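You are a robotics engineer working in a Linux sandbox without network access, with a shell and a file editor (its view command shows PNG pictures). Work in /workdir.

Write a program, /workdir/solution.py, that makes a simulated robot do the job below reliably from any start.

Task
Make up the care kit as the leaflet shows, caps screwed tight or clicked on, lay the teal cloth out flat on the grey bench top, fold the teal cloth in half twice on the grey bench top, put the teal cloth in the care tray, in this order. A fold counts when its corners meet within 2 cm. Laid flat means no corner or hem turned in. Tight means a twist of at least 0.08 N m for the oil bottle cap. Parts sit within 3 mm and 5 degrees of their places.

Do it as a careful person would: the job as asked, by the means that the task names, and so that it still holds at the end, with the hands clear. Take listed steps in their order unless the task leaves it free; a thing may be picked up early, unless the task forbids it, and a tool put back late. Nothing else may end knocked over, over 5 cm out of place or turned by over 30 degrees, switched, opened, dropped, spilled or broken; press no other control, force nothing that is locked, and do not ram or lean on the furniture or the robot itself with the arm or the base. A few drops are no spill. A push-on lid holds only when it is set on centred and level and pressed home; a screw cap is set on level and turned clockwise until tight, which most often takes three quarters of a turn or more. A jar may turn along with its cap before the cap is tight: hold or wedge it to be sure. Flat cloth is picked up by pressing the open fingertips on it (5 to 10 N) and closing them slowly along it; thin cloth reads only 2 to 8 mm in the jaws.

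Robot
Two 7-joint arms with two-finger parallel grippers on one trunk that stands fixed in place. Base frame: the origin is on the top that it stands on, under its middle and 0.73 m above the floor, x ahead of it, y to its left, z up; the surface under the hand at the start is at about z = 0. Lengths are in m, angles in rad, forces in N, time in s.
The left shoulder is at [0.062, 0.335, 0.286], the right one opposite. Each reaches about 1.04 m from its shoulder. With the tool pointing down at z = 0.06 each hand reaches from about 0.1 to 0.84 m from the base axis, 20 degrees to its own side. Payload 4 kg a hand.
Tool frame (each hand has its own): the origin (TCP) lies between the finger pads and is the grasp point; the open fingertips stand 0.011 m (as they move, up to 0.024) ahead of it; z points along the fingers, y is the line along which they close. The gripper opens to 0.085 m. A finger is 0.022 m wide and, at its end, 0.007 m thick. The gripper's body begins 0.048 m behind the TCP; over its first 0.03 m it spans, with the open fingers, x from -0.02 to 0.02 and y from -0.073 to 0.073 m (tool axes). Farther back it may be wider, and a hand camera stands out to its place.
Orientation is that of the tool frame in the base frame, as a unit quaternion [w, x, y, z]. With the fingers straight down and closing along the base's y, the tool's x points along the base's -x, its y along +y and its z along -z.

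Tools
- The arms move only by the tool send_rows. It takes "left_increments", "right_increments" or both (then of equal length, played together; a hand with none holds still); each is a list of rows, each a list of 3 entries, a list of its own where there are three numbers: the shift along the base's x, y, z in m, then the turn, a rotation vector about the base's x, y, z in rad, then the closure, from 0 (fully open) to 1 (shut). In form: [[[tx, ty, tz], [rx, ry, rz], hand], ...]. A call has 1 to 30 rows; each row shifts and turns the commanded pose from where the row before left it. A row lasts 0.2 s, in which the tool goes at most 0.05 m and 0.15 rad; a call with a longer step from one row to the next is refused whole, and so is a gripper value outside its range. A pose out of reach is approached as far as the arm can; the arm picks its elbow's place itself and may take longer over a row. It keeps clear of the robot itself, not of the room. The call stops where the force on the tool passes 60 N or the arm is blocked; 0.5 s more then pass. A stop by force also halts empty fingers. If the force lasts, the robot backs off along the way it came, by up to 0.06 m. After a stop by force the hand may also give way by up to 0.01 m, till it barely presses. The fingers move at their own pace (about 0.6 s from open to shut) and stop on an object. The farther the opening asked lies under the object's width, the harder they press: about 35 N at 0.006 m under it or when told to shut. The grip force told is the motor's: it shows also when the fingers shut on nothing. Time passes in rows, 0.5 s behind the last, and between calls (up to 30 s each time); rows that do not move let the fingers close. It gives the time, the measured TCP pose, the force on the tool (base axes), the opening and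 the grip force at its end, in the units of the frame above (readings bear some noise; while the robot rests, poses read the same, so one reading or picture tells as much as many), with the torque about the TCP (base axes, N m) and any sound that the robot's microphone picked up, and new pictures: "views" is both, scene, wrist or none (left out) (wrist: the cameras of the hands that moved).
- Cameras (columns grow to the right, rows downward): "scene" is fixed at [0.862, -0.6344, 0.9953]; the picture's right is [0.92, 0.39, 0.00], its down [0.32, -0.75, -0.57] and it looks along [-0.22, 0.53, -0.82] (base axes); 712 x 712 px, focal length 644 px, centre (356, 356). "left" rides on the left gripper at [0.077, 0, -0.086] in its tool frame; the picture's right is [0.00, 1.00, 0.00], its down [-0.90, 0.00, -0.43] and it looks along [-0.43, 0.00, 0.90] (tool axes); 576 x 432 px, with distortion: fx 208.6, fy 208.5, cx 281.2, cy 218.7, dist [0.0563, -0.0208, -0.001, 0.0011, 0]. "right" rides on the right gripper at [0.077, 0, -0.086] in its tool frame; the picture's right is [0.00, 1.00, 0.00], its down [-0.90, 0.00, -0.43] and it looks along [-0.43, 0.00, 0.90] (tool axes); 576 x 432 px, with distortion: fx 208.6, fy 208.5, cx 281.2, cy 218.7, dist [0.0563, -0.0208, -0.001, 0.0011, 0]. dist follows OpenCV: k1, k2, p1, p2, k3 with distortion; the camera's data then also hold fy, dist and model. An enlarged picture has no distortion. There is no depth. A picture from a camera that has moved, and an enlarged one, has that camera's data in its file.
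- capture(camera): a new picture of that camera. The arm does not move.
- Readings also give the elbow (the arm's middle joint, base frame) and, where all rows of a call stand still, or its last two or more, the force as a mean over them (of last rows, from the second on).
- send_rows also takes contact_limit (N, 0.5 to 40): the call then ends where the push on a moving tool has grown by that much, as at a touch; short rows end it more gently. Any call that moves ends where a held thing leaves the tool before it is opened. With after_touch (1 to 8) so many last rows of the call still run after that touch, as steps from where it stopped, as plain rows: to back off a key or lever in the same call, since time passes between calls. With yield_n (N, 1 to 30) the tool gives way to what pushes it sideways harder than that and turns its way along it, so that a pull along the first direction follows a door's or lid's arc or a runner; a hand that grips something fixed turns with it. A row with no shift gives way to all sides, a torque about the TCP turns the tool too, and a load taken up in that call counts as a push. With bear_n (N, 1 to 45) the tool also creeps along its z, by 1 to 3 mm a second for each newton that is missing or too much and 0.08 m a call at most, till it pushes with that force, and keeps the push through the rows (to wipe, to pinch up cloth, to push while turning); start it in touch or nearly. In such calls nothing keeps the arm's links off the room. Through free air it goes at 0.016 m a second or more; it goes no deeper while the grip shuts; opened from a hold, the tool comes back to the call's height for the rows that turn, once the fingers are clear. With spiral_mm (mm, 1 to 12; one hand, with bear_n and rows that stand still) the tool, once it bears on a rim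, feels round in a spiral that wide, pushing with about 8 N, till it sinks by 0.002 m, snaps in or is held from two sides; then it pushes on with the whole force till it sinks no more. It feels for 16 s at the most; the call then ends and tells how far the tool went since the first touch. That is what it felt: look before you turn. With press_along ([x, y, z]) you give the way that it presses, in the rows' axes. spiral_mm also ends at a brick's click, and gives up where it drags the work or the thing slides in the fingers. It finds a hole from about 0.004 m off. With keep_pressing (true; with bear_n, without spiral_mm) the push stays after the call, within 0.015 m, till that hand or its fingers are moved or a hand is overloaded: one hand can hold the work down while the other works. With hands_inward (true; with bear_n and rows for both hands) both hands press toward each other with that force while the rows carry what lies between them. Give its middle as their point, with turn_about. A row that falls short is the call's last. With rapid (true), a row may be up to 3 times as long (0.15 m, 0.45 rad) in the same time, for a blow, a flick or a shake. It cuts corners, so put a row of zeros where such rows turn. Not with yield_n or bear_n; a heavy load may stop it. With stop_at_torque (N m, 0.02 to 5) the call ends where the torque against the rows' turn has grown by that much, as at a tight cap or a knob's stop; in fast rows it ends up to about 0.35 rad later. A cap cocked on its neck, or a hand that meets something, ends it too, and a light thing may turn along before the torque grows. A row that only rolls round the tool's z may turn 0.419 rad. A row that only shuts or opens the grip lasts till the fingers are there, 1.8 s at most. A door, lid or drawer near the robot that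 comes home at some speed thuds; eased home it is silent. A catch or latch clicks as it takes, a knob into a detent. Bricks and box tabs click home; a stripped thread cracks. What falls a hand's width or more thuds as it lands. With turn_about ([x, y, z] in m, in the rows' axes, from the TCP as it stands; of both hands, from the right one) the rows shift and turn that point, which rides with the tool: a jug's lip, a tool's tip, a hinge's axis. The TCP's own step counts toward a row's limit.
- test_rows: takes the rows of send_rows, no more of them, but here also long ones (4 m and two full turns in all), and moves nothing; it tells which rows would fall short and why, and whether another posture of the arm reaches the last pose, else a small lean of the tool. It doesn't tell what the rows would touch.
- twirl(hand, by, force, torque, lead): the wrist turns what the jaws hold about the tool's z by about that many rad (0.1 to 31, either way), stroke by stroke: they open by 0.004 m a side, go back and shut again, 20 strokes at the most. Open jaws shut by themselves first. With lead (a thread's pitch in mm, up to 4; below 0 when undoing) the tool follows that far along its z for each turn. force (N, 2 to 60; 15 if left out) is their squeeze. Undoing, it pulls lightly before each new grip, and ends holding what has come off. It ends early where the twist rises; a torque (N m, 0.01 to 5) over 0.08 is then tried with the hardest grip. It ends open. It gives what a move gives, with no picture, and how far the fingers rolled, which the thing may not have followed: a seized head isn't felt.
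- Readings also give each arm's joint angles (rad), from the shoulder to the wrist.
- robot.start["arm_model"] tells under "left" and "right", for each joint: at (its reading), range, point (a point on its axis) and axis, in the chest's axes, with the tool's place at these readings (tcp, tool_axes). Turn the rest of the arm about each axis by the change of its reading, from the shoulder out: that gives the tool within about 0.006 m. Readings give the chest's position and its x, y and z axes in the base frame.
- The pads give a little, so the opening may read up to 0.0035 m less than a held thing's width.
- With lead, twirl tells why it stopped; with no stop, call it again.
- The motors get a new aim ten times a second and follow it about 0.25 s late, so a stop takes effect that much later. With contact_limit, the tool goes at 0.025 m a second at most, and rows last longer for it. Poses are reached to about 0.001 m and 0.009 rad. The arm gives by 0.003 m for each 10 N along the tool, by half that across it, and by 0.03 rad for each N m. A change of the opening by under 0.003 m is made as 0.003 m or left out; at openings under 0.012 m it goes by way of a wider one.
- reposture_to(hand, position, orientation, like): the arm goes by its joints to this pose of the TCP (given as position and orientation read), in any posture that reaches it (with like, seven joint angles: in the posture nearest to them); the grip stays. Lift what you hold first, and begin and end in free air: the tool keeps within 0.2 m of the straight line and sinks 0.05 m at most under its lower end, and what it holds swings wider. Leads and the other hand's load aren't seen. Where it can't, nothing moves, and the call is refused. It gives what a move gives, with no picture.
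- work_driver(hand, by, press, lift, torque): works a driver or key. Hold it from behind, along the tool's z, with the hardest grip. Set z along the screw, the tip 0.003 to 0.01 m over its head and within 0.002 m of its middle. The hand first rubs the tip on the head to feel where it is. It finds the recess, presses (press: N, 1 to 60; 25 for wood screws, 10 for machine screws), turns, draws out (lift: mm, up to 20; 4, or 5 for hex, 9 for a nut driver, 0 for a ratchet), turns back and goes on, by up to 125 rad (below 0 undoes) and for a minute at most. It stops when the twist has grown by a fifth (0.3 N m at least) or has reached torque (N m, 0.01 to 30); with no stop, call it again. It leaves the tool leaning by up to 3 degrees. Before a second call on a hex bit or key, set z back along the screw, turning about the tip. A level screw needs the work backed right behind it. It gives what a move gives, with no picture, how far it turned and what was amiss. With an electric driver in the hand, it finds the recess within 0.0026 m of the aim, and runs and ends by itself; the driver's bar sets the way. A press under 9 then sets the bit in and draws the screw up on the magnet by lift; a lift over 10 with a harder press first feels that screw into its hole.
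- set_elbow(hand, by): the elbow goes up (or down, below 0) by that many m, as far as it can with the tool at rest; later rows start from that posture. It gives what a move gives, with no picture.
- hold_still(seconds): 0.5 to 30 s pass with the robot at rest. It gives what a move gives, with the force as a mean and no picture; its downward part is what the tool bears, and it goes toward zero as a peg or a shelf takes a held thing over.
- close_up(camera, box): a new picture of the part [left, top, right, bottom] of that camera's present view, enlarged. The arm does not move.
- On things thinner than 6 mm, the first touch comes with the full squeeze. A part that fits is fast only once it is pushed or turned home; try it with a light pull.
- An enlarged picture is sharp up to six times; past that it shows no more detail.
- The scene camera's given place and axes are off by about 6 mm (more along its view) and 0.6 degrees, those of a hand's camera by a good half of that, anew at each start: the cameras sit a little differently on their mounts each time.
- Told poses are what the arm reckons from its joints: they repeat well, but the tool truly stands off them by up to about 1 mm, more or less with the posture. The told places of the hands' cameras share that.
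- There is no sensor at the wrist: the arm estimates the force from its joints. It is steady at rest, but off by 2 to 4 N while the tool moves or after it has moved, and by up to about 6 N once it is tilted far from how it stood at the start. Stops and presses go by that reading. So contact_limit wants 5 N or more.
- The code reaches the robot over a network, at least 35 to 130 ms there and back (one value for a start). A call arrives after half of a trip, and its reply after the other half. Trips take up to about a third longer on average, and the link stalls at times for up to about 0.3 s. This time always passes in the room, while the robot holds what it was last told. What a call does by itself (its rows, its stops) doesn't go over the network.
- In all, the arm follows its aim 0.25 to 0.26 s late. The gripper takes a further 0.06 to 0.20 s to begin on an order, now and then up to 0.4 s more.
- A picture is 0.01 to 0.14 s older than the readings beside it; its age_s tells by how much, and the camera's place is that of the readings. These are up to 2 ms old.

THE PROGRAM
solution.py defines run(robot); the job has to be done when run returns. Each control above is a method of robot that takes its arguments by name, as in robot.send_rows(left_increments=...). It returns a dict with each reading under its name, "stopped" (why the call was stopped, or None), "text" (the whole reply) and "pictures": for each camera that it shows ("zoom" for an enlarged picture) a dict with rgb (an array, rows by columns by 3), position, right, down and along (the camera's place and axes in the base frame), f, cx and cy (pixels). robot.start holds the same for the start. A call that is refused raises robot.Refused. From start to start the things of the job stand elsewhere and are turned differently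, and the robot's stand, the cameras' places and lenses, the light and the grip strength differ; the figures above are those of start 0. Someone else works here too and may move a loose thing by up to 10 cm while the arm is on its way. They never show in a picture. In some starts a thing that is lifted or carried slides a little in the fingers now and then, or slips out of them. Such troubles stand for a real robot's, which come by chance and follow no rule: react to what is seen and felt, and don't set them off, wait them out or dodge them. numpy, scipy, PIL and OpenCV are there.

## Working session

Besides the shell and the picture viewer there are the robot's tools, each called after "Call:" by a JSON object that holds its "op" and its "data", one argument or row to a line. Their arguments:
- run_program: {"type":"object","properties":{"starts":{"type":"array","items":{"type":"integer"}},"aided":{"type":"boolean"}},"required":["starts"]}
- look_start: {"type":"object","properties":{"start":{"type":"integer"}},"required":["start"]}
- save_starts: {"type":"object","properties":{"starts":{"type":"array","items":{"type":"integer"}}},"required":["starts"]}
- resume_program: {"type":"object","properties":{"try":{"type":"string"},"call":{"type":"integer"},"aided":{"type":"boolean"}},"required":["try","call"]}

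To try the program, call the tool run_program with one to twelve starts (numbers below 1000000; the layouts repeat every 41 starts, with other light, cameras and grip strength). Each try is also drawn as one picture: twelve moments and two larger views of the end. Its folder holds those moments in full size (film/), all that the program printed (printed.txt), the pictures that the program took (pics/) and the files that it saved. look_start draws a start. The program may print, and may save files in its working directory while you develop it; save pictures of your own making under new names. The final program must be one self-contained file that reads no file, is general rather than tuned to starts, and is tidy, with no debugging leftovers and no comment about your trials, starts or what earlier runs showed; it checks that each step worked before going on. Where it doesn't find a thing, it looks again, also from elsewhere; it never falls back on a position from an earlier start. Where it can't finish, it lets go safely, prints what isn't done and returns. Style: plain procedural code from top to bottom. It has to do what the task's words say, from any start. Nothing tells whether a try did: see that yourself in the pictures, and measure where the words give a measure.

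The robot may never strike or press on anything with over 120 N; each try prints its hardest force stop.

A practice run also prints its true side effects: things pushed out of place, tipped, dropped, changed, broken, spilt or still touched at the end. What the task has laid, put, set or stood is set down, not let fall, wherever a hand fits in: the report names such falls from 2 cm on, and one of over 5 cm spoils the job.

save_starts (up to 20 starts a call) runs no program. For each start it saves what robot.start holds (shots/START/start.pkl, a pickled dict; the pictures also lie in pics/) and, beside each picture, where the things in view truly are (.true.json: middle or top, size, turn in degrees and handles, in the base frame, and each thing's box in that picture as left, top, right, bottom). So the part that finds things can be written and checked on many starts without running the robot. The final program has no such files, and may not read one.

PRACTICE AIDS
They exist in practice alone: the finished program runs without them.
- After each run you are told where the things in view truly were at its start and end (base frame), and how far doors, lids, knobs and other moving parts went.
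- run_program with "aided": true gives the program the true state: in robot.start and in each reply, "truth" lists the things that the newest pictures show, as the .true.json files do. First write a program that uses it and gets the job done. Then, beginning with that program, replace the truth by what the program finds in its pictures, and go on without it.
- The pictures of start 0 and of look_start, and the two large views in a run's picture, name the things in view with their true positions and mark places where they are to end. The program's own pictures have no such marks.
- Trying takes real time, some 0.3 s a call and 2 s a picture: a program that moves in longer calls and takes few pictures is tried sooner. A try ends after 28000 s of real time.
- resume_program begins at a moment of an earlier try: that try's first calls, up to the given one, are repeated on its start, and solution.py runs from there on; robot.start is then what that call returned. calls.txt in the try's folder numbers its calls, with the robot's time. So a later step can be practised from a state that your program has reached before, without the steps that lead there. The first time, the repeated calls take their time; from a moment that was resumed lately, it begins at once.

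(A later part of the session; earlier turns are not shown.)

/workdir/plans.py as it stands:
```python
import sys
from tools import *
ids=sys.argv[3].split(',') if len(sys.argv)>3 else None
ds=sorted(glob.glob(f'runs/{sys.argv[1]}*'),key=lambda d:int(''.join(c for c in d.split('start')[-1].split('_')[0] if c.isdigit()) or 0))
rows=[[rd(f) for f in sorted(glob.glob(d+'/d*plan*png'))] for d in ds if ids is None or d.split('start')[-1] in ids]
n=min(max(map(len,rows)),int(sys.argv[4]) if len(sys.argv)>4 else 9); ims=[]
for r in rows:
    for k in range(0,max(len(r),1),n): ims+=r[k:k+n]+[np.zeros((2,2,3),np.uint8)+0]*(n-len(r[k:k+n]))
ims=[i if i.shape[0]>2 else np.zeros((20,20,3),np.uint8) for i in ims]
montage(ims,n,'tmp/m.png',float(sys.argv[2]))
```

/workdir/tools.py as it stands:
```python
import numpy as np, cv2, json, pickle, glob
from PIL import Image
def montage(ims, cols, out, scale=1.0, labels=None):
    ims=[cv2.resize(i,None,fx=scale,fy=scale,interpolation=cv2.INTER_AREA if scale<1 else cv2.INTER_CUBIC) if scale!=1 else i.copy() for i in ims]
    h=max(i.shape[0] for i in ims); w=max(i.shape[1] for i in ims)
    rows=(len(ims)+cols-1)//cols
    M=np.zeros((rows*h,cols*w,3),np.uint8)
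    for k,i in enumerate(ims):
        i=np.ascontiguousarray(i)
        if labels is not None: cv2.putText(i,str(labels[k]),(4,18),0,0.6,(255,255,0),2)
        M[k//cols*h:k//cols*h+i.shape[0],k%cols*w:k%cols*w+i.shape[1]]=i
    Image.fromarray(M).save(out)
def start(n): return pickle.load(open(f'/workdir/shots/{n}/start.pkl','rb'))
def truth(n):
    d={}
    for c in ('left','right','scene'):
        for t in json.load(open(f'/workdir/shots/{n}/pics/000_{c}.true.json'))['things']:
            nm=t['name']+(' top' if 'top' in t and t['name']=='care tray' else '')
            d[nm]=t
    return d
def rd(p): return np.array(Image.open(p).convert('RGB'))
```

```bash
cd /workdir && python3 plans.py 022 0.45 0,2,4,6,7,9 && for s in 0 2 4 6 7 9; do echo == $s; grep -E "GAPS|SPAN|NOSTROKE|OFF|SMOOTH|SIDES|TRUTH|STROKE" runs/022_start$s/log.txt | cut -c1-130; done
```

```text
== 0
STROKE 0.3774 [112.0, -22.0, -112.0, 204.0] 0.1894 [-1.0, -0.0, -0.0]
TRUTH 0 ends A0.24 0.24 0.058 pairs [51.0, 86.0, 110.0, 156.0, 207.0, 244.0] ((0.54 -0.124 0.001) (0.534 -0.014 0.001) (0.412 0.08
GAPS (0.0022 0.0076) (0.052 0.052) 7
SPAN 0.1582 0.31 0.2486 [0.7, -1.4, -0.5] [-2.6, 2.8, -0.5]
STROKE 0.8096 [136.0, -46.0, -134.0, 226.0] 0.1917 [1.0, 0.0, 0.0]
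TRUTH 0 hem0 A0.35 0.36 0.037 pairs [43.0, 121.0, 159.0, 252.0, 269.0, 298.0] ((0.498 -0.206 0.01) (0.618 -0.101 0.009) (0.421 0.0
GAPS (0.0014 0.0022) (0.04 0.04) 7
  mv t=74.6 w=471 (l 33 [0.5038, 0.0701, 0.3113] e [-0.4, -43.8, -0.5] gap 0.0014 F [1.0, -1.0, -0.6] q7 -0.424 OFF) (r 33 [0.5055
SPAN 0.1677 0.3 0.1929 [1.0, -1.0, -0.6] [-0.8, 3.0, -1.3]
NOSTROKE 1
STROKE 1.3731 [35.0, 55.0, -236.0, 111.0] 0.3063 [1.0, 0.0, 0.0]
TRUTH 0 ends A0.51 0.53 0.027 pairs [42.0, 245.0, 252.0, 275.0, 282.0, 348.0] ((0.423 -0.118 0.019) (0.699 -0.177 0.007) (0.695 0.
GAPS (0.0079 0.0058) (0.052 0.052) 7
SPAN 0.2751 0.31 0.2944 [0.3, -2.8, -0.3] [-1.0, 2.6, -1.4]
TRUTH 0 one A0.35 0.37 0.021 pairs [70.0, 166.0, 196.0, 205.0, 246.0, 344.0] ((0.645 -0.243 0.008) (0.499 -0.045 0.001) (0.629 0.1
GAPS (0.0083) (0.052) 7
STROKE 0.0342 [92.0, -2.0, -160.0, 178.0] 0.289 [-1.0, -0.0, -0.0]
TRUTH 0 ends A0.28 0.3 0.031 pairs [52.0, 108.0, 158.0, 194.0, 231.0, 333.0] ((0.528 -0.335 0.012) (0.524 -0.104 0.011) (0.479 -0.
GAPS (0.0068 0.0072) (0.052 0.052) 7
  mv t=175.5 w=996 (l 12 [0.6249, 0.0697, 0.3121] e [-0.2, -17.9, -0.3] gap 0.0025 F [1.5, -1.1, -0.4] q7 -0.665 OFF) (r 12 [0.627
SPAN 0.2578 0.31 0.2753 [0.3, -3.1, -0.6] [-0.7, 3.6, -0.6]
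STROKE 0.7206 [49.0, 41.0, -221.0, 139.0] 0.1986 [1.0, 0.0, 0.0]
TRUTH 0 hem0 A0.44 0.47 0.027 pairs [47.0, 204.0, 233.0, 237.0, 257.0, 357.0] ((0.46 -0.245 0.009) (0.611 -0.063 0.018) (0.422 0.1
GAPS (0.0 0.0025) (0.04 0.04) 7
STROKE 0.7213 [49.0, 41.0, -221.0, 139.0] 0.178 [1.0, 0.0, 0.0]
TRUTH 0 hem0 A0.44 0.46 0.025 pairs [58.0, 200.0, 221.0, 230.0, 262.0, 358.0] ((0.465 -0.247 0.014) (0.614 -0.072 0.015) (0.424 0.
GAPS (0.0022 0.0022) (0.048 0.048) 7
  mv t=223.0 w=1256 (l 35 [0.5068, 0.0537, 0.311] e [0.1, -56.6, 0.1] gap 0.0022 F [1.0, -2.5, -1.2] q7 -0.515 OFF) (r 35 [0.5015,
SPAN 0.155 0.3 0.1591 [1.0, -2.5, -1.2] [-0.4, 2.7, -0.3]
STROKE 0.7175 [131.0, -41.0, -146.0, 249.0] 0.2945 [1.0, 0.0, 0.0]
TRUTH 0 ends A0.46 0.48 0.024 pairs [61.0, 200.0, 217.0, 240.0, 256.0, 344.0] ((0.708 -0.153 0.007) (0.7 0.087 0.015) (0.445 0.068
GAPS (0.0065 0.0022) (0.052 0.052) 7
SPAN 0.2633 0.31 0.2805 [1.1, -2.4, -0.1] [-1.4, 2.9, -1.4]
TRUTH 0 failed A0.41 0.42 0.024 pairs [112.0, 173.0, 188.0, 193.0, 262.0, 354.0] ((0.656 -0.239 0.006) (0.491 -0.036 0.001) (0.613
== 2
STROKE 0.2281 [103.0, -13.0, -186.0, 200.0] 0.1924 [-1.0, -0.0, -0.0]
TRUTH 2 ends A0.18 0.19 0.061 pairs [40.0, 90.0, 93.0, 158.0, 178.0, 240.0] ((0.606 -0.1 0.001) (0.588 -0.012 0.002) (0.482 0.105 
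GAPS (0.0023 0.0076) (0.052 0.052) 7
  mv t=43.2 w=240 (l 37 [0.6227, 0.0296, 0.3118] e [-0.8, -44.2, -0.1] gap 0.0021 F [1.2, -1.7, -1.2] q7 -0.15 OFF) (r 37 [0.626, 
SPAN 0.1612 0.31 0.1863 [1.2, -1.7, -1.2] [0.4, 1.4, 1.1]
STROKE 0.1064 [96.0, -6.0, -137.0, 187.0] 0.2105 [-1.0, -0.0, -0.0]
TRUTH 2 ends A0.21 0.23 0.04 pairs [61.0, 115.0, 150.0, 158.0, 259.0, 263.0] ((0.471 -0.202 0.005) (0.529 -0.185 0.001) (0.411 0.0
GAPS (0.0084 0.0084) (0.052 0.052) 7
  mv t=76.8 w=477 (l 31 [0.6221, 0.0339, 0.311] e [-0.4, -49.2, 0.7] gap 0.0023 F [0.5, -1.7, -0.3] q7 -1.044 OFF) (r 31 [0.6275, 
  mv t=78.3 w=486 (l 27 [0.6213, 0.0351, 0.3105] e [-0.8, -51.2, -0.5] gap 0.0023 F [1.1, -2.0, -1.8] q7 -1.033 OFF) (r 27 [0.6277
SPAN 0.1793 0.31 0.2001 [1.1, -2.0, -1.8] [0.3, 2.4, 1.8]
STROKE 0.059 [87.0, 3.0, -211.0, 130.0] 0.2405 [1.0, 0.0, 0.0]
TRUTH 2 ends A0.29 0.3 0.034 pairs [88.0, 95.0, 163.0, 194.0, 258.0, 280.0] ((0.472 -0.221 0.001) (0.546 -0.174 0.003) (0.43 0.056
GAPS (0.0023 0.0067) (0.052 0.052) 7
  mv t=108.9 w=687 (l 25 [0.4636, 0.0509, 0.3103] e [-0.9, -34.2, -0.4] gap 0.0023 F [0.2, -2.5, -2.0] q7 -0.129 OFF) (r 25 [0.464
SPAN 0.2093 0.31 0.2335 [0.2, -2.5, -2.0] [0.4, 2.1, 1.2]
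STROKE 0.5323 [59.0, 31.0, -148.0, 104.0] 0.2031 [-1.0, -0.0, -0.0]
TRUTH 2 hem2 A0.41 0.42 0.032 pairs [121.0, 139.0, 188.0, 228.0, 257.0, 346.0] ((0.635 -0.229 0.026) (0.493 -0.109 0.001) (0.617 0
GAPS (0.0023 0.0021) (0.056 0.056) 7
  mv t=137.3 w=843 (l 32 [0.586, 0.0673, 0.31] e [0.1, -50.2, 0.2] gap 0.0023 F [0.7, -0.9, -2.1] q7 -1.456 OFF) (r 32 [0.5884, -0
  mv t=139.2 w=853 (l 28 [0.5861, 0.0755, 0.3101] e [0.1, -46.1, 0.1] gap 0.0023 F [1.1, -1.5, -1.0] q7 -1.44 OFF) (r 28 [0.5883, 
  mv t=140.5 w=862 (l 24 [0.5853, 0.0761, 0.3093] e [-0.8, -45.4, -0.8] gap 0.0023 F [0.8, -2.4, -0.2] q7 -1.44 OFF) (r 24 [0.5873
  mv t=141.9 w=870 (l 23 [0.5855, 0.0764, 0.3096] e [0.2, -45.3, 0.3] gap 0.0023 F [1.5, -2.9, -1.4] q7 -1.436 OFF) (r 23 [0.5879,
  mv t=143.3 w=878 (l 23 [0.5849, 0.0766, 0.3096] e [-0.6, -44.8, 0.0] gap 0.0023 F [0.8, -3.9, -0.2] q7 -1.429 OFF) (r 23 [0.587,
  mv t=144.6 w=885 (l 23 [0.5851, 0.0759, 0.3097] e [0.2, -45.5, 0.1] gap 0.0023 F [0.1, -2.8, -2.6] q7 -1.443 OFF) (r 23 [0.5883,
SPAN 0.1695 0.3 0.2103 [0.1, -2.8, -2.6] [-0.6, 1.7, 0.5]
STROKE 0.8461 [138.0, -48.0, -209.0, 253.0] 0.2532 [1.0, 0.0, 0.0]
TRUTH 2 hem2 A0.56 0.56 0.024 pairs [115.0, 163.0, 221.0, 253.0, 262.0, 347.0] ((0.637 -0.103 0.001) (0.389 -0.153 0.001) (0.362 0
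GAPS (0.0063 0.0021) (0.056 0.056) 7
  mv t=176.7 w=1073 (l 20 [0.5043, 0.0967, 0.3121] e [0.0, -22.8, -0.1] gap 0.0027 F [0.2, -1.2, -1.9] q7 0.791 OFF) (r 20 [0.5051
  mv t=178.0 w=1081 (l 12 [0.5042, 0.0982, 0.3124] e [-0.1, -20.7, 0.3] gap 0.0027 F [0.3, -1.7, -1.0] q7 0.794 OFF) (r 12 [0.5042
SPAN 0.2196 0.3 0.2503 [0.3, -1.7, -1.0] [1.2, 3.3, 1.6]
STROKE 1.0219 [39.0, 51.0, -193.0, 88.0] 0.2186 [-1.0, -0.0, -0.0]
TRUTH 2 hem2 A0.59 0.59 0.027 pairs [127.0, 164.0, 259.0, 283.0, 284.0, 365.0] ((0.708 -0.215 0.002) (0.493 -0.029 0.007) (0.712 0
GAPS (0.0021 0.0021) (0.056 0.056) 7
  mv t=210.1 w=1244 (l 28 [0.5872, 0.0852, 0.3099] e [-0.3, -35.5, 0.9] gap 0.0021 F [0.8, -2.5, 0.2] q7 -1.019 OFF) (r 28 [0.5872
SPAN 0.185 0.3 0.2216 [0.8, -2.5, 0.2] [0.4, 1.8, 0.3]
TRUTH 2 one A0.59 0.6 0.021 pairs [134.0, 142.0, 256.0, 266.0, 272.0, 348.0] ((0.648 -0.106 0.001) (0.388 -0.16 0.001) (0.377 0.11
GAPS (0.0021) (0.052) 7
STROKE 0.1718 [80.0, 10.0, -66.0, 184.0] 0.2311 [1.0, 0.0, 0.0]
TRUTH 2 hem2 A0.45 0.45 0.047 pairs [125.0, 154.0, 195.0, 197.0, 244.0, 275.0] ((0.586 -0.181 0.001) (0.522 -0.288 0.001) (0.428 -
GAPS (0.0023 0.0023) (0.056 0.056) 7
  mv t=269.7 w=1542 (l 25 [0.5041, 0.0928, 0.3107] e [0.1, -27.7, 0.3] gap 0.0023 F [-0.2, -2.0, -1.2] q7 -2.471 OFF) (r 25 [0.504
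SPAN 0.1975 0.3 0.2369 [-0.2, -2.0, -1.2] [-0.1, 3.4, 0.7]
TRUTH 2 failed A0.41 0.41 0.047 pairs [72.0, 153.0, 176.0, 212.0, 227.0, 293.0] ((0.569 -0.061 0.005) (0.67 -0.176 0.001) (0.571 0
== 4
NOSTROKE 0
TRUTH 4 one A0.24 0.25 0.058 pairs [80.0, 92.0, 104.0, 155.0, 156.0, 235.0] ((0.498 -0.106 0.006) (0.486 -0.003 0.001) (0.355 0.08
GAPS (0.0035) (0.052) 7
STROKE 0.0613 [86.0, 4.0, -169.0, 188.0] 0.2543 [1.0, 0.0, 0.0]
TRUTH 4 ends A0.28 0.28 0.047 pairs [75.0, 89.0, 143.0, 162.0, 211.0, 294.0] ((0.553 -0.31 0.029) (0.527 -0.229 0.003) (0.532 -0.0
GAPS (0.002 0.0096) (0.052 0.052) 7
SPAN 0.2231 0.31 0.2911 [-0.2, -3.1, 2.6] [-1.6, 3.2, -2.8]
STROKE 0.6346 [54.0, 36.0, -216.0, 324.0] 0.172 [-1.0, -0.0, -0.0]
TRUTH 4 hem1 A0.44 0.46 0.023 pairs [47.0, 207.0, 214.0, 246.0, 248.0, 355.0] ((0.682 -0.227 0.001) (0.524 -0.093 0.003) (0.637 0.
GAPS (0.0081 0.0075) (0.052 0.052) 7
  mv t=107.0 w=587 (l 35 [0.588, 0.0726, 0.3122] e [-0.1, -38.0, 0.2] gap 0.0017 F [-0.7, 0.0, -0.9] q7 -0.384 OFF) (r 35 [0.5853,
  mv t=110.4 w=604 (l 24 [0.5876, 0.0959, 0.3132] e [-0.4, -24.5, 1.0] gap 0.0017 F [-0.3, -2.2, -0.4] q7 -0.344 OFF) (r 24 [0.586
SPAN 0.155 0.3 0.2431 [-0.3, -2.2, -0.4] [-1.2, 1.8, -2.5]
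STROKE 2.6712 [9.0, 81.0, -261.0, 99.0] 0.2148 [1.0, 0.0, 0.0]
TRUTH 4 hem1 A0.80 0.8 0.027 pairs [189.0, 255.0, 263.0, 291.0, 335.0, 363.0] ((0.682 -0.121 0.014) (0.578 0.112 0.021) (0.391 0.0
GAPS (0.002 0.0084) (0.052 0.052) 7
TRUTH 4 near A0.91 0.91 0.027 pairs [263.0, 265.0, 269.0, 286.0, 367.0, 397.0] ((0.702 0.101 0.005) (0.439 0.081 0.027) (0.421 -0.
SMOOTH 0.0393
TRUTH 4 smoothed A0.97 0.95 0.023 pairs [265.0, 270.0, 291.0, 293.0, 390.0, 400.0] ((0.701 0.113 0.005) (0.433 0.088 0.023) (0.424
SMOOTH 0.0172
TRUTH 4 smoothed A0.98 0.97 0.023 pairs [269.0, 273.0, 293.0, 293.0, 380.0, 416.0] ((0.707 0.118 0.004) (0.437 0.085 0.023) (0.42 
SMOOTH 0.0207
TRUTH 4 smoothed A0.97 0.97 0.02 pairs [275.0, 278.0, 293.0, 293.0, 401.0, 404.0] ((0.706 0.112 0.004) (0.429 0.093 0.02) (0.428 -
STROKE 1.2655 [181.0, -6.0, -359.0, 181.0] 0.2537 [-0.0998, -0.995, 0.0]
TRUTH 4 fold 0.040 A0.97 0.97 0.02 pairs [275.0, 278.0, 293.0, 293.0, 401.0, 404.0] ((0.706 0.112 0.004) (0.429 0.093 0.02) (0.428
GAPS (0.002 0.002) (0.04 0.04) 7
SIDES [[0.4101, 0.0906, 0.0], [0.3922, -0.0526, 0.0], [0.6846, -0.0871, 0.0], [0.7017, 0.0586, 0.0]] 0.0076 [0.1443, 0.2945, 0.146
STROKE 0.4806 [83.0, 7.0, -97.0, 83.0] 0.1095 [1.0, 0.0, 0.0]
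TRUTH 4 fold 0.056 A0.50 0.5 0.02 pairs [4.0, 25.0, 277.0, 278.0, 293.0, 294.0] ((0.699 0.06 0.005) (0.423 0.077 0.02) (0.406 0.07
GAPS (0.0067 0.0075) (0.056 0.056) 10
SIDES [[0.6121, 0.0717, 0.0], [0.4635, 0.0649, 0.0], [0.4706, -0.0813, 0.0], [0.6214, -0.0756, 0.0]] 0.0088 [0.1488, 0.1463, 0.150
STROKE 0.7124 [94.0, -15.0, -86.0, 94.0] 0.1116 [0.9814, -0.192, -0.0]
TRUTH 4 stow 0 A0.25 0.26 0.025 pairs [8.0, 21.0, 26.0, 27.0, 28.0, 30.0] ((0.481 0.069 0.001) (0.483 0.054 0.023) (0.463 0.051 0.
GAPS (0.0084 0.0035) (0.064 0.064) 10
TRUTH 4 end A0.22 0.23 0.036 pairs [5.0, 16.0, 20.0, 27.0, 33.0, 36.0] ((0.524 0.349 0.007) (0.532 0.355 0.032) (0.509 0.353 0.009
== 6
NOSTROKE 0
TRUTH 6 one A0.19 0.21 0.061 pairs [46.0, 95.0, 100.0, 166.0, 169.0, 252.0] ((0.6 -0.09 0.003) (0.59 0.004 0.001) (0.478 0.131 0.0
GAPS (0.0084) (0.052) 7
STROKE 0.4071 [75.0, 15.0, -230.0, 137.0] 0.2241 [1.0, 0.0, 0.0]
TRUTH 6 ends A0.33 0.33 0.051 pairs [68.0, 91.0, 128.0, 149.0, 168.0, 259.0] ((0.552 -0.339 0.001) (0.556 -0.248 0.001) (0.572 -0.
GAPS (0.0019 0.0072) (0.052 0.052) 7
  mv t=76.7 w=384 (l 29 [0.4633, 0.0412, 0.307] e [-0.5, -31.9, -0.7] gap 0.0019 F [-0.3, -0.9, -1.6] q7 -0.044 OFF) (r 29 [0.4655
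SPAN 0.1929 0.31 0.2369 [-0.3, -0.9, -1.6] [1.4, 2.5, 0.4]
STROKE 0.8319 [42.0, 48.0, -228.0, 312.0] 0.1863 [-1.0, -0.0, -0.0]
TRUTH 6 hem0 A0.44 0.45 0.035 pairs [73.0, 192.0, 246.0, 247.0, 295.0, 350.0] ((0.653 -0.24 0.01) (0.496 -0.13 0.001) (0.668 0.11 
GAPS (0.0076 0.0072) (0.04 0.04) 7
  mv t=109.6 w=549 (l 34 [0.588, 0.042, 0.3115] e [0.0, -58.8, 0.6] gap 0.0024 F [-0.5, -1.0, -0.9] q7 -0.478 OFF) (r 34 [0.5846, 
  mv t=110.9 w=555 (l 34 [0.5879, 0.0418, 0.3105] e [-0.1, -58.8, -1.0] gap 0.0024 F [0.3, -1.5, -0.6] q7 -0.48 OFF) (r 34 [0.5861
  mv t=112.3 w=561 (l 34 [0.5878, 0.0415, 0.3103] e [-0.1, -58.7, -0.2] gap 0.0024 F [-0.1, -1.0, -0.1] q7 -0.48 OFF) (r 34 [0.585
  mv t=113.6 w=566 (l 34 [0.5877, 0.0413, 0.3108] e [-0.1, -58.7, 0.5] gap 0.0024 F [-0.7, -2.3, -1.3] q7 -0.48 OFF) (r 34 [0.5858
  mv t=114.9 w=572 (l 34 [0.5881, 0.0404, 0.3096] e [0.4, -59.3, -1.2] gap 0.0024 F [-1.2, -2.6, -0.7] q7 -0.48 OFF) (r 34 [0.5856
  mv t=116.3 w=579 (l 34 [0.5881, 0.0406, 0.3097] e [0.0, -58.1, 0.1] gap 0.0024 F [-1.2, -2.9, -1.5] q7 -0.482 OFF) (r 34 [0.5853
SPAN 0.1623 0.3 0.1678 [-1.2, -2.9, -1.5] [1.8, 4.2, -0.2]
STROKE 1.5057 [176.0, -86.0, -94.0, 266.0] 0.2248 [-1.0, -0.0, -0.0]
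TRUTH 6 hem0 A0.75 0.76 0.026 pairs [212.0, 241.0, 271.0, 285.0, 327.0, 381.0] ((0.68 -0.182 0.001) (0.613 0.081 0.007) (0.401 0.0
GAPS (0.0072 0.0019) (0.04 0.04) 7
TRUTH 6 near A0.93 0.93 0.016 pairs [274.0, 283.0, 284.0, 291.0, 393.0, 407.0] ((0.4 -0.181 0.001) (0.684 -0.178 0.008) (0.681 0.1
SMOOTH 0.0238
TRUTH 6 smoothed A0.99 1.0 0.009 pairs [291.0, 291.0, 292.0, 294.0, 412.0, 415.0] ((0.402 -0.193 0.001) (0.694 -0.186 0.008) (0.68
STROKE 1.5148 [1.0, 5.0, -179.0, 361.0] 0.2572 [0.0998, -0.995, 0.0]
TRUTH 6 fold 0.040 A0.99 1.0 0.009 pairs [291.0, 291.0, 292.0, 294.0, 412.0, 415.0] ((0.402 -0.193 0.001) (0.694 -0.186 0.008) (0.
GAPS (0.0019 0.0019) (0.04 0.04) 7
SIDES [[0.685, 0.0758, 0.0], [0.3925, 0.051, 0.0], [0.4086, -0.0959, 0.0], [0.7031, -0.067, 0.0]] 0.0043 [0.2935, 0.1478, 0.2959, 
STROKE 0.4774 [97.0, -7.0, -83.0, 97.0] 0.1099 [1.0, 0.0, 0.0]
TRUTH 6 fold 0.056 A0.50 0.51 0.014 pairs [6.0, 8.0, 292.0, 293.0, 294.0, 294.0] ((0.394 0.043 0.001) (0.687 0.072 0.001) (0.686 0
GAPS (0.0115 0.0048) (0.056 0.056) 10
SIDES [[0.6085, 0.0649, 0.0], [0.4341, 0.0538, 0.0], [0.4628, -0.1142, 0.0], [0.6085, -0.0799, 0.0]] 0.0234 [0.1748, 0.1705, 0.149
STROKE 0.8051 [90.0, -9.0, -90.0, 90.0] 0.1088 [0.9876, -0.157, -0.0]
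TRUTH 6 stow 1 A0.29 0.3 0.022 pairs [13.0, 28.0, 47.0, 49.0, 57.0, 62.0] ((0.428 0.013 0.001) (0.45 -0.004 0.001) (0.464 0.043 0.
GAPS (0.0084 0.0053) (0.06 0.06) 10
  mv t=254.1 w=1216 (l 15 [0.5828, 0.0504, 0.121] e [21.0, -274.2, -73.4] gap 0.0 F [-0.6, 1.2, -2.6] q7 -1.792 OFF) (r 15 [0.5856
TRUTH 6 failed A0.18 0.18 0.039 pairs [10.0, 17.0, 19.0, 28.0, 33.0, 41.0] ((0.469 -0.167 0.001) (0.463 -0.166 0.009) (0.47 -0.151
== 7
STROKE 0.2997 [107.0, -17.0, -190.0, 217.0] 0.203 [-1.0, -0.0, -0.0]
TRUTH 7 ends A0.22 0.23 0.052 pairs [51.0, 102.0, 124.0, 170.0, 198.0, 256.0] ((0.541 -0.095 0.001) (0.521 0.005 0.002) (0.387 0.1
GAPS (0.0025 0.0056) (0.052 0.052) 7
  mv t=46.8 w=243 (l 35 [0.625, 0.0386, 0.3143] e [-0.2, -38.8, 0.0] gap 0.0025 F [-0.1, -0.8, -0.8] q7 -0.01 OFF) (r 35 [0.6276, 
  mv t=48.3 w=255 (l 25 [0.6241, 0.04, 0.3152] e [-0.9, -47.5, 0.9] gap 0.0025 F [0.3, -1.6, -0.8] q7 0.002 OFF) (r 25 [0.6278, -0
SPAN 0.1718 0.31 0.2067 [0.3, -1.6, -0.8] [1.2, 3.2, 1.7]
STROKE 0.0365 [92.0, -2.0, -167.0, 186.0] 0.228 [-1.0, -0.0, -0.0]
TRUTH 7 ends A0.33 0.34 0.038 pairs [98.0, 141.0, 187.0, 196.0, 260.0, 263.0] ((0.46 -0.218 0.001) (0.586 -0.155 0.004) (0.415 0.0
GAPS (0.0019 0.0059) (0.052 0.052) 7
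  mv t=83.5 w=473 (l 29 [0.6235, 0.0675, 0.3136] e [-0.4, -19.9, -0.1] gap 0.0019 F [-0.2, -1.8, 0.8] q7 -0.576 OFF) (r 29 [0.6274
SPAN 0.1968 0.31 0.2619 [-0.2, -1.8, 0.8] [-0.3, 2.8, 2.1]
STROKE 0.7637 [134.0, -44.0, -136.0, 224.0] 0.1739 [1.0, 0.0, 0.0]
TRUTH 7 hem1 A0.40 0.41 0.037 pairs [13.0, 209.0, 209.0, 261.0, 274.0, 356.0] ((0.482 -0.229 0.009) (0.622 -0.074 0.004) (0.431 0.
GAPS (0.0068 0.0081) (0.052 0.052) 7
  mv t=113.9 w=647 (l 34 [0.5017, 0.0518, 0.311] e [0.5, -59.0, 0.4] gap 0.0025 F [0.5, -3.4, 0.6] q7 -0.555 OFF) (r 34 [0.5085, -
SPAN 0.155 0.3 0.1575 [0.5, -3.4, 0.6] [-0.4, 2.7, 0.2]
TRUTH 7 one A0.42 0.43 0.035 pairs [23.0, 226.0, 239.0, 248.0, 249.0, 359.0] ((0.452 -0.152 0.001) (0.691 -0.145 0.004) (0.704 0.1
GAPS (0.0084) (0.052) 7
STROKE 0.1079 [84.0, 6.0, -154.0, 177.0] 0.3047 [1.0, 0.0, 0.0]
TRUTH 7 ends A0.33 0.35 0.031 pairs [41.0, 159.0, 171.0, 191.0, 206.0, 361.0] ((0.517 -0.308 0.001) (0.516 -0.137 0.001) (0.542 0.
GAPS (0.0065 0.0059) (0.052 0.052) 7
SPAN 0.2735 0.31 0.2951 [1.4, -3.3, 0.1] [0.1, 3.0, 1.1]
NOSTROKE 0
STROKE 0.5332 [59.0, 31.0, -211.0, 329.0] 0.2077 [-1.0, -0.0, -0.0]
TRUTH 7 hem1 A0.46 0.47 0.022 pairs [62.0, 187.0, 240.0, 240.0, 281.0, 374.0] ((0.617 -0.264 0.002) (0.472 -0.073 0.001) (0.628 0.
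GAPS (0.0068 0.0025) (0.052 0.052) 7
  mv t=209.9 w=1098 (l 29 [0.5884, 0.0679, 0.3122] e [-0.8, -53.3, 0.6] gap 0.0025 F [0.0, -2.6, -0.3] q7 -0.459 OFF) (r 29 [0.586
SPAN 0.1765 0.3 0.1862 [0.0, -2.6, -0.3] [0.7, 4.2, 0.7]
TRUTH 7 one A0.45 0.47 0.031 pairs [54.0, 210.0, 225.0, 260.0, 261.0, 386.0] ((0.598 -0.188 0.001) (0.357 -0.091 0.001) (0.382 0.1
GAPS (0.0037) (0.052) 7
STROKE 0.1318 [98.0, -8.0, -172.0, 188.0] 0.2071 [-1.0, -0.0, -0.0]
TRUTH 7 hem1 A0.35 0.36 0.033 pairs [117.0, 149.0, 188.0, 207.0, 224.0, 367.0] ((0.523 -0.336 0.001) (0.485 -0.152 0.001) (0.594 0
GAPS (0.0065 0.0068) (0.052 0.052) 7
  mv t=270.4 w=1412 (l 30 [0.5855, 0.0635, 0.3095] e [-1.6, -57.8, 0.6] gap 0.0025 F [1.2, -3.4, -0.3] q7 -0.469 OFF) (r 30 [0.588
  mv t=271.5 w=1423 (l 30 [0.5863, 0.0638, 0.3088] e [0.8, -58.2, -0.7] gap 0.0025 F [0.8, -2.4, -0.6] q7 -0.475 OFF) (r 30 [0.589
  mv t=272.9 w=1433 (l 30 [0.586, 0.0647, 0.3089] e [-0.3, -57.9, 0.1] gap 0.0025 F [0.9, -2.2, 0.0] q7 -0.471 OFF) (r 30 [0.5887,
  mv t=274.1 w=1441 (l 30 [0.5868, 0.065, 0.3087] e [0.8, -58.3, -0.2] gap 0.0025 F [0.3, -2.8, 0.2] q7 -0.466 OFF) (r 30 [0.5884,
  mv t=275.3 w=1448 (l 30 [0.5868, 0.0656, 0.3088] e [0.0, -58.1, 0.1] gap 0.0025 F [1.1, -3.5, -0.1] q7 -0.468 OFF) (r 30 [0.5894
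SPAN 0.1759 0.3 0.1748 [1.1, -3.5, -0.1] [-0.5, 4.3, 1.0]
TRUTH 7 failed A0.35 0.35 0.029 pairs [117.0, 137.0, 175.0, 184.0, 242.0, 352.0] ((0.385 -0.166 0.001) (0.398 0.018 0.001) (0.481 
== 9
STROKE 0.1392 [98.0, -8.0, -193.0, 199.0] 0.1879 [-1.0, -0.0, -0.0]
TRUTH 9 ends A0.20 0.21 0.066 pairs [57.0, 100.0, 106.0, 142.0, 186.0, 242.0] ((0.533 -0.102 0.001) (0.51 0.001 0.001) (0.423 0.11
GAPS (0.0019 0.0067) (0.052 0.052) 7
  mv t=46.0 w=263 (l 38 [0.6235, 0.0223, 0.314] e [-0.4, -49.3, -0.2] gap 0.0019 F [0.3, 1.5, 1.0] q7 -0.178 OFF) (r 38 [0.6283, -
  mv t=49.7 w=292 (l 33 [0.6237, 0.0476, 0.3138] e [0.2, -33.7, -0.2] gap 0.0019 F [-0.1, -0.8, 1.2] q7 -0.134 OFF) (r 33 [0.6274,
SPAN 0.1567 0.31 0.2224 [-0.1, -0.8, 1.2] [0.6, 3.4, 2.9]
STROKE 1.0274 [149.0, -59.0, -121.0, 239.0] 0.1892 [1.0, 0.0, 0.0]
TRUTH 9 hem0 A0.43 0.43 0.032 pairs [91.0, 129.0, 214.0, 269.0, 281.0, 282.0] ((0.466 -0.213 0.004) (0.55 -0.177 0.007) (0.402 0.0
GAPS (0.0024 0.0019) (0.04 0.04) 7
  mv t=83.1 w=477 (l 34 [0.5046, 0.0711, 0.3122] e [0.6, -41.4, 0.4] gap 0.0019 F [-0.6, -0.5, 1.0] q7 -0.515 OFF) (r 34 [0.5055, 
SPAN 0.1652 0.3 0.1933 [-0.6, -0.5, 1.0] [0.5, 4.0, 2.5]
NOSTROKE 1
STROKE 0.1571 [91.0, -1.0, -179.0, 181.0] 0.2134 [1.0, 0.0, 0.0]
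TRUTH 9 hem0 A0.79 0.79 0.037 pairs [231.0, 245.0, 272.0, 286.0, 334.0, 392.0] ((0.439 -0.157 0.002) (0.479 0.085 0.008) (0.705 0.
GAPS (0.0019 0.0019) (0.04 0.04) 7
SPAN 0.1894 0.194 0.1968 [0.3, 1.0, 1.2] [1.2, 2.1, 2.3]
STROKE 0.1847 [87.0, 3.0, -183.0, 177.0] 0.219 [1.0, 0.0, 0.0]
TRUTH 9 hem0 A0.88 0.88 0.026 pairs [224.0, 270.0, 272.0, 284.0, 330.0, 407.0] ((0.429 -0.168 0.002) (0.493 0.094 0.001) (0.715 0.
GAPS (0.0019 0.0019) (0.04 0.04) 7
STROKE 1.4893 [5.0, 85.0, -265.0, 95.0] 0.2134 [-1.0, -0.0, -0.0]
TRUTH 9 hem0 A0.89 0.89 0.021 pairs [266.0, 269.0, 275.0, 292.0, 379.0, 400.0] ((0.441 -0.202 0.002) (0.418 0.089 0.001) (0.692 0.
GAPS (0.0016 0.0061) (0.04 0.04) 7
SPAN 0.1894 0.194 0.1909 [0.4, 0.8, 0.2] [0.4, 2.0, 2.3]
NOSTROKE 1
NOSTROKE 1
STROKE 0.0756 [94.0, -4.0, -176.0, 184.0] 0.2028 [-1.0, -0.0, -0.0]
TRUTH 9 hem0 A0.91 0.9 0.016 pairs [237.0, 263.0, 265.0, 290.0, 333.0, 408.0] ((0.694 -0.165 0.001) (0.404 -0.161 0.001) (0.387 0.
GAPS (0.0019 0.0019) (0.04 0.04) 7
SPAN 0.1788 0.194 0.1911 [0.4, 0.5, -0.3] [1.4, 2.9, 1.6]
NOSTROKE 1
NOSTROKE 1
STROKE 0.0022 [90.0, 0.0, -180.0, 180.0] 0.1982 [-1.0, -0.0, -0.0]
TRUTH 9 hem0 A0.91 0.9 0.019 pairs [232.0, 241.0, 262.0, 269.0, 329.0, 378.0] ((0.669 -0.167 0.001) (0.4 -0.162 0.001) (0.402 0.1 
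GAPS (0.0088 0.0019) (0.04 0.04) 7
SPAN 0.1742 0.194 0.1925 [0.7, 0.6, -0.3] [1.7, 3.1, 2.4]
NOSTROKE 1
STROKE 0.0165 [89.0, 1.0, -181.0, 179.0] 0.1997 [-1.0, -0.0, -0.0]
TRUTH 9 hem0 A0.92 0.92 0.018 pairs [240.0, 252.0, 263.0, 283.0, 328.0, 400.0] ((0.68 -0.187 0.001) (0.398 -0.16 0.001) (0.404 0.1
GAPS (0.0024 0.0019) (0.04 0.04) 7
SPAN 0.1757 0.194 0.1934 [-0.7, -0.3, -0.1] [1.6, 3.7, 2.9]
TRUTH 9 failed A0.94 0.92 0.014 pairs [233.0, 254.0, 263.0, 292.0, 330.0, 400.0] ((0.683 -0.183 0.001) (0.392 -0.159 0.001) (0.404
```

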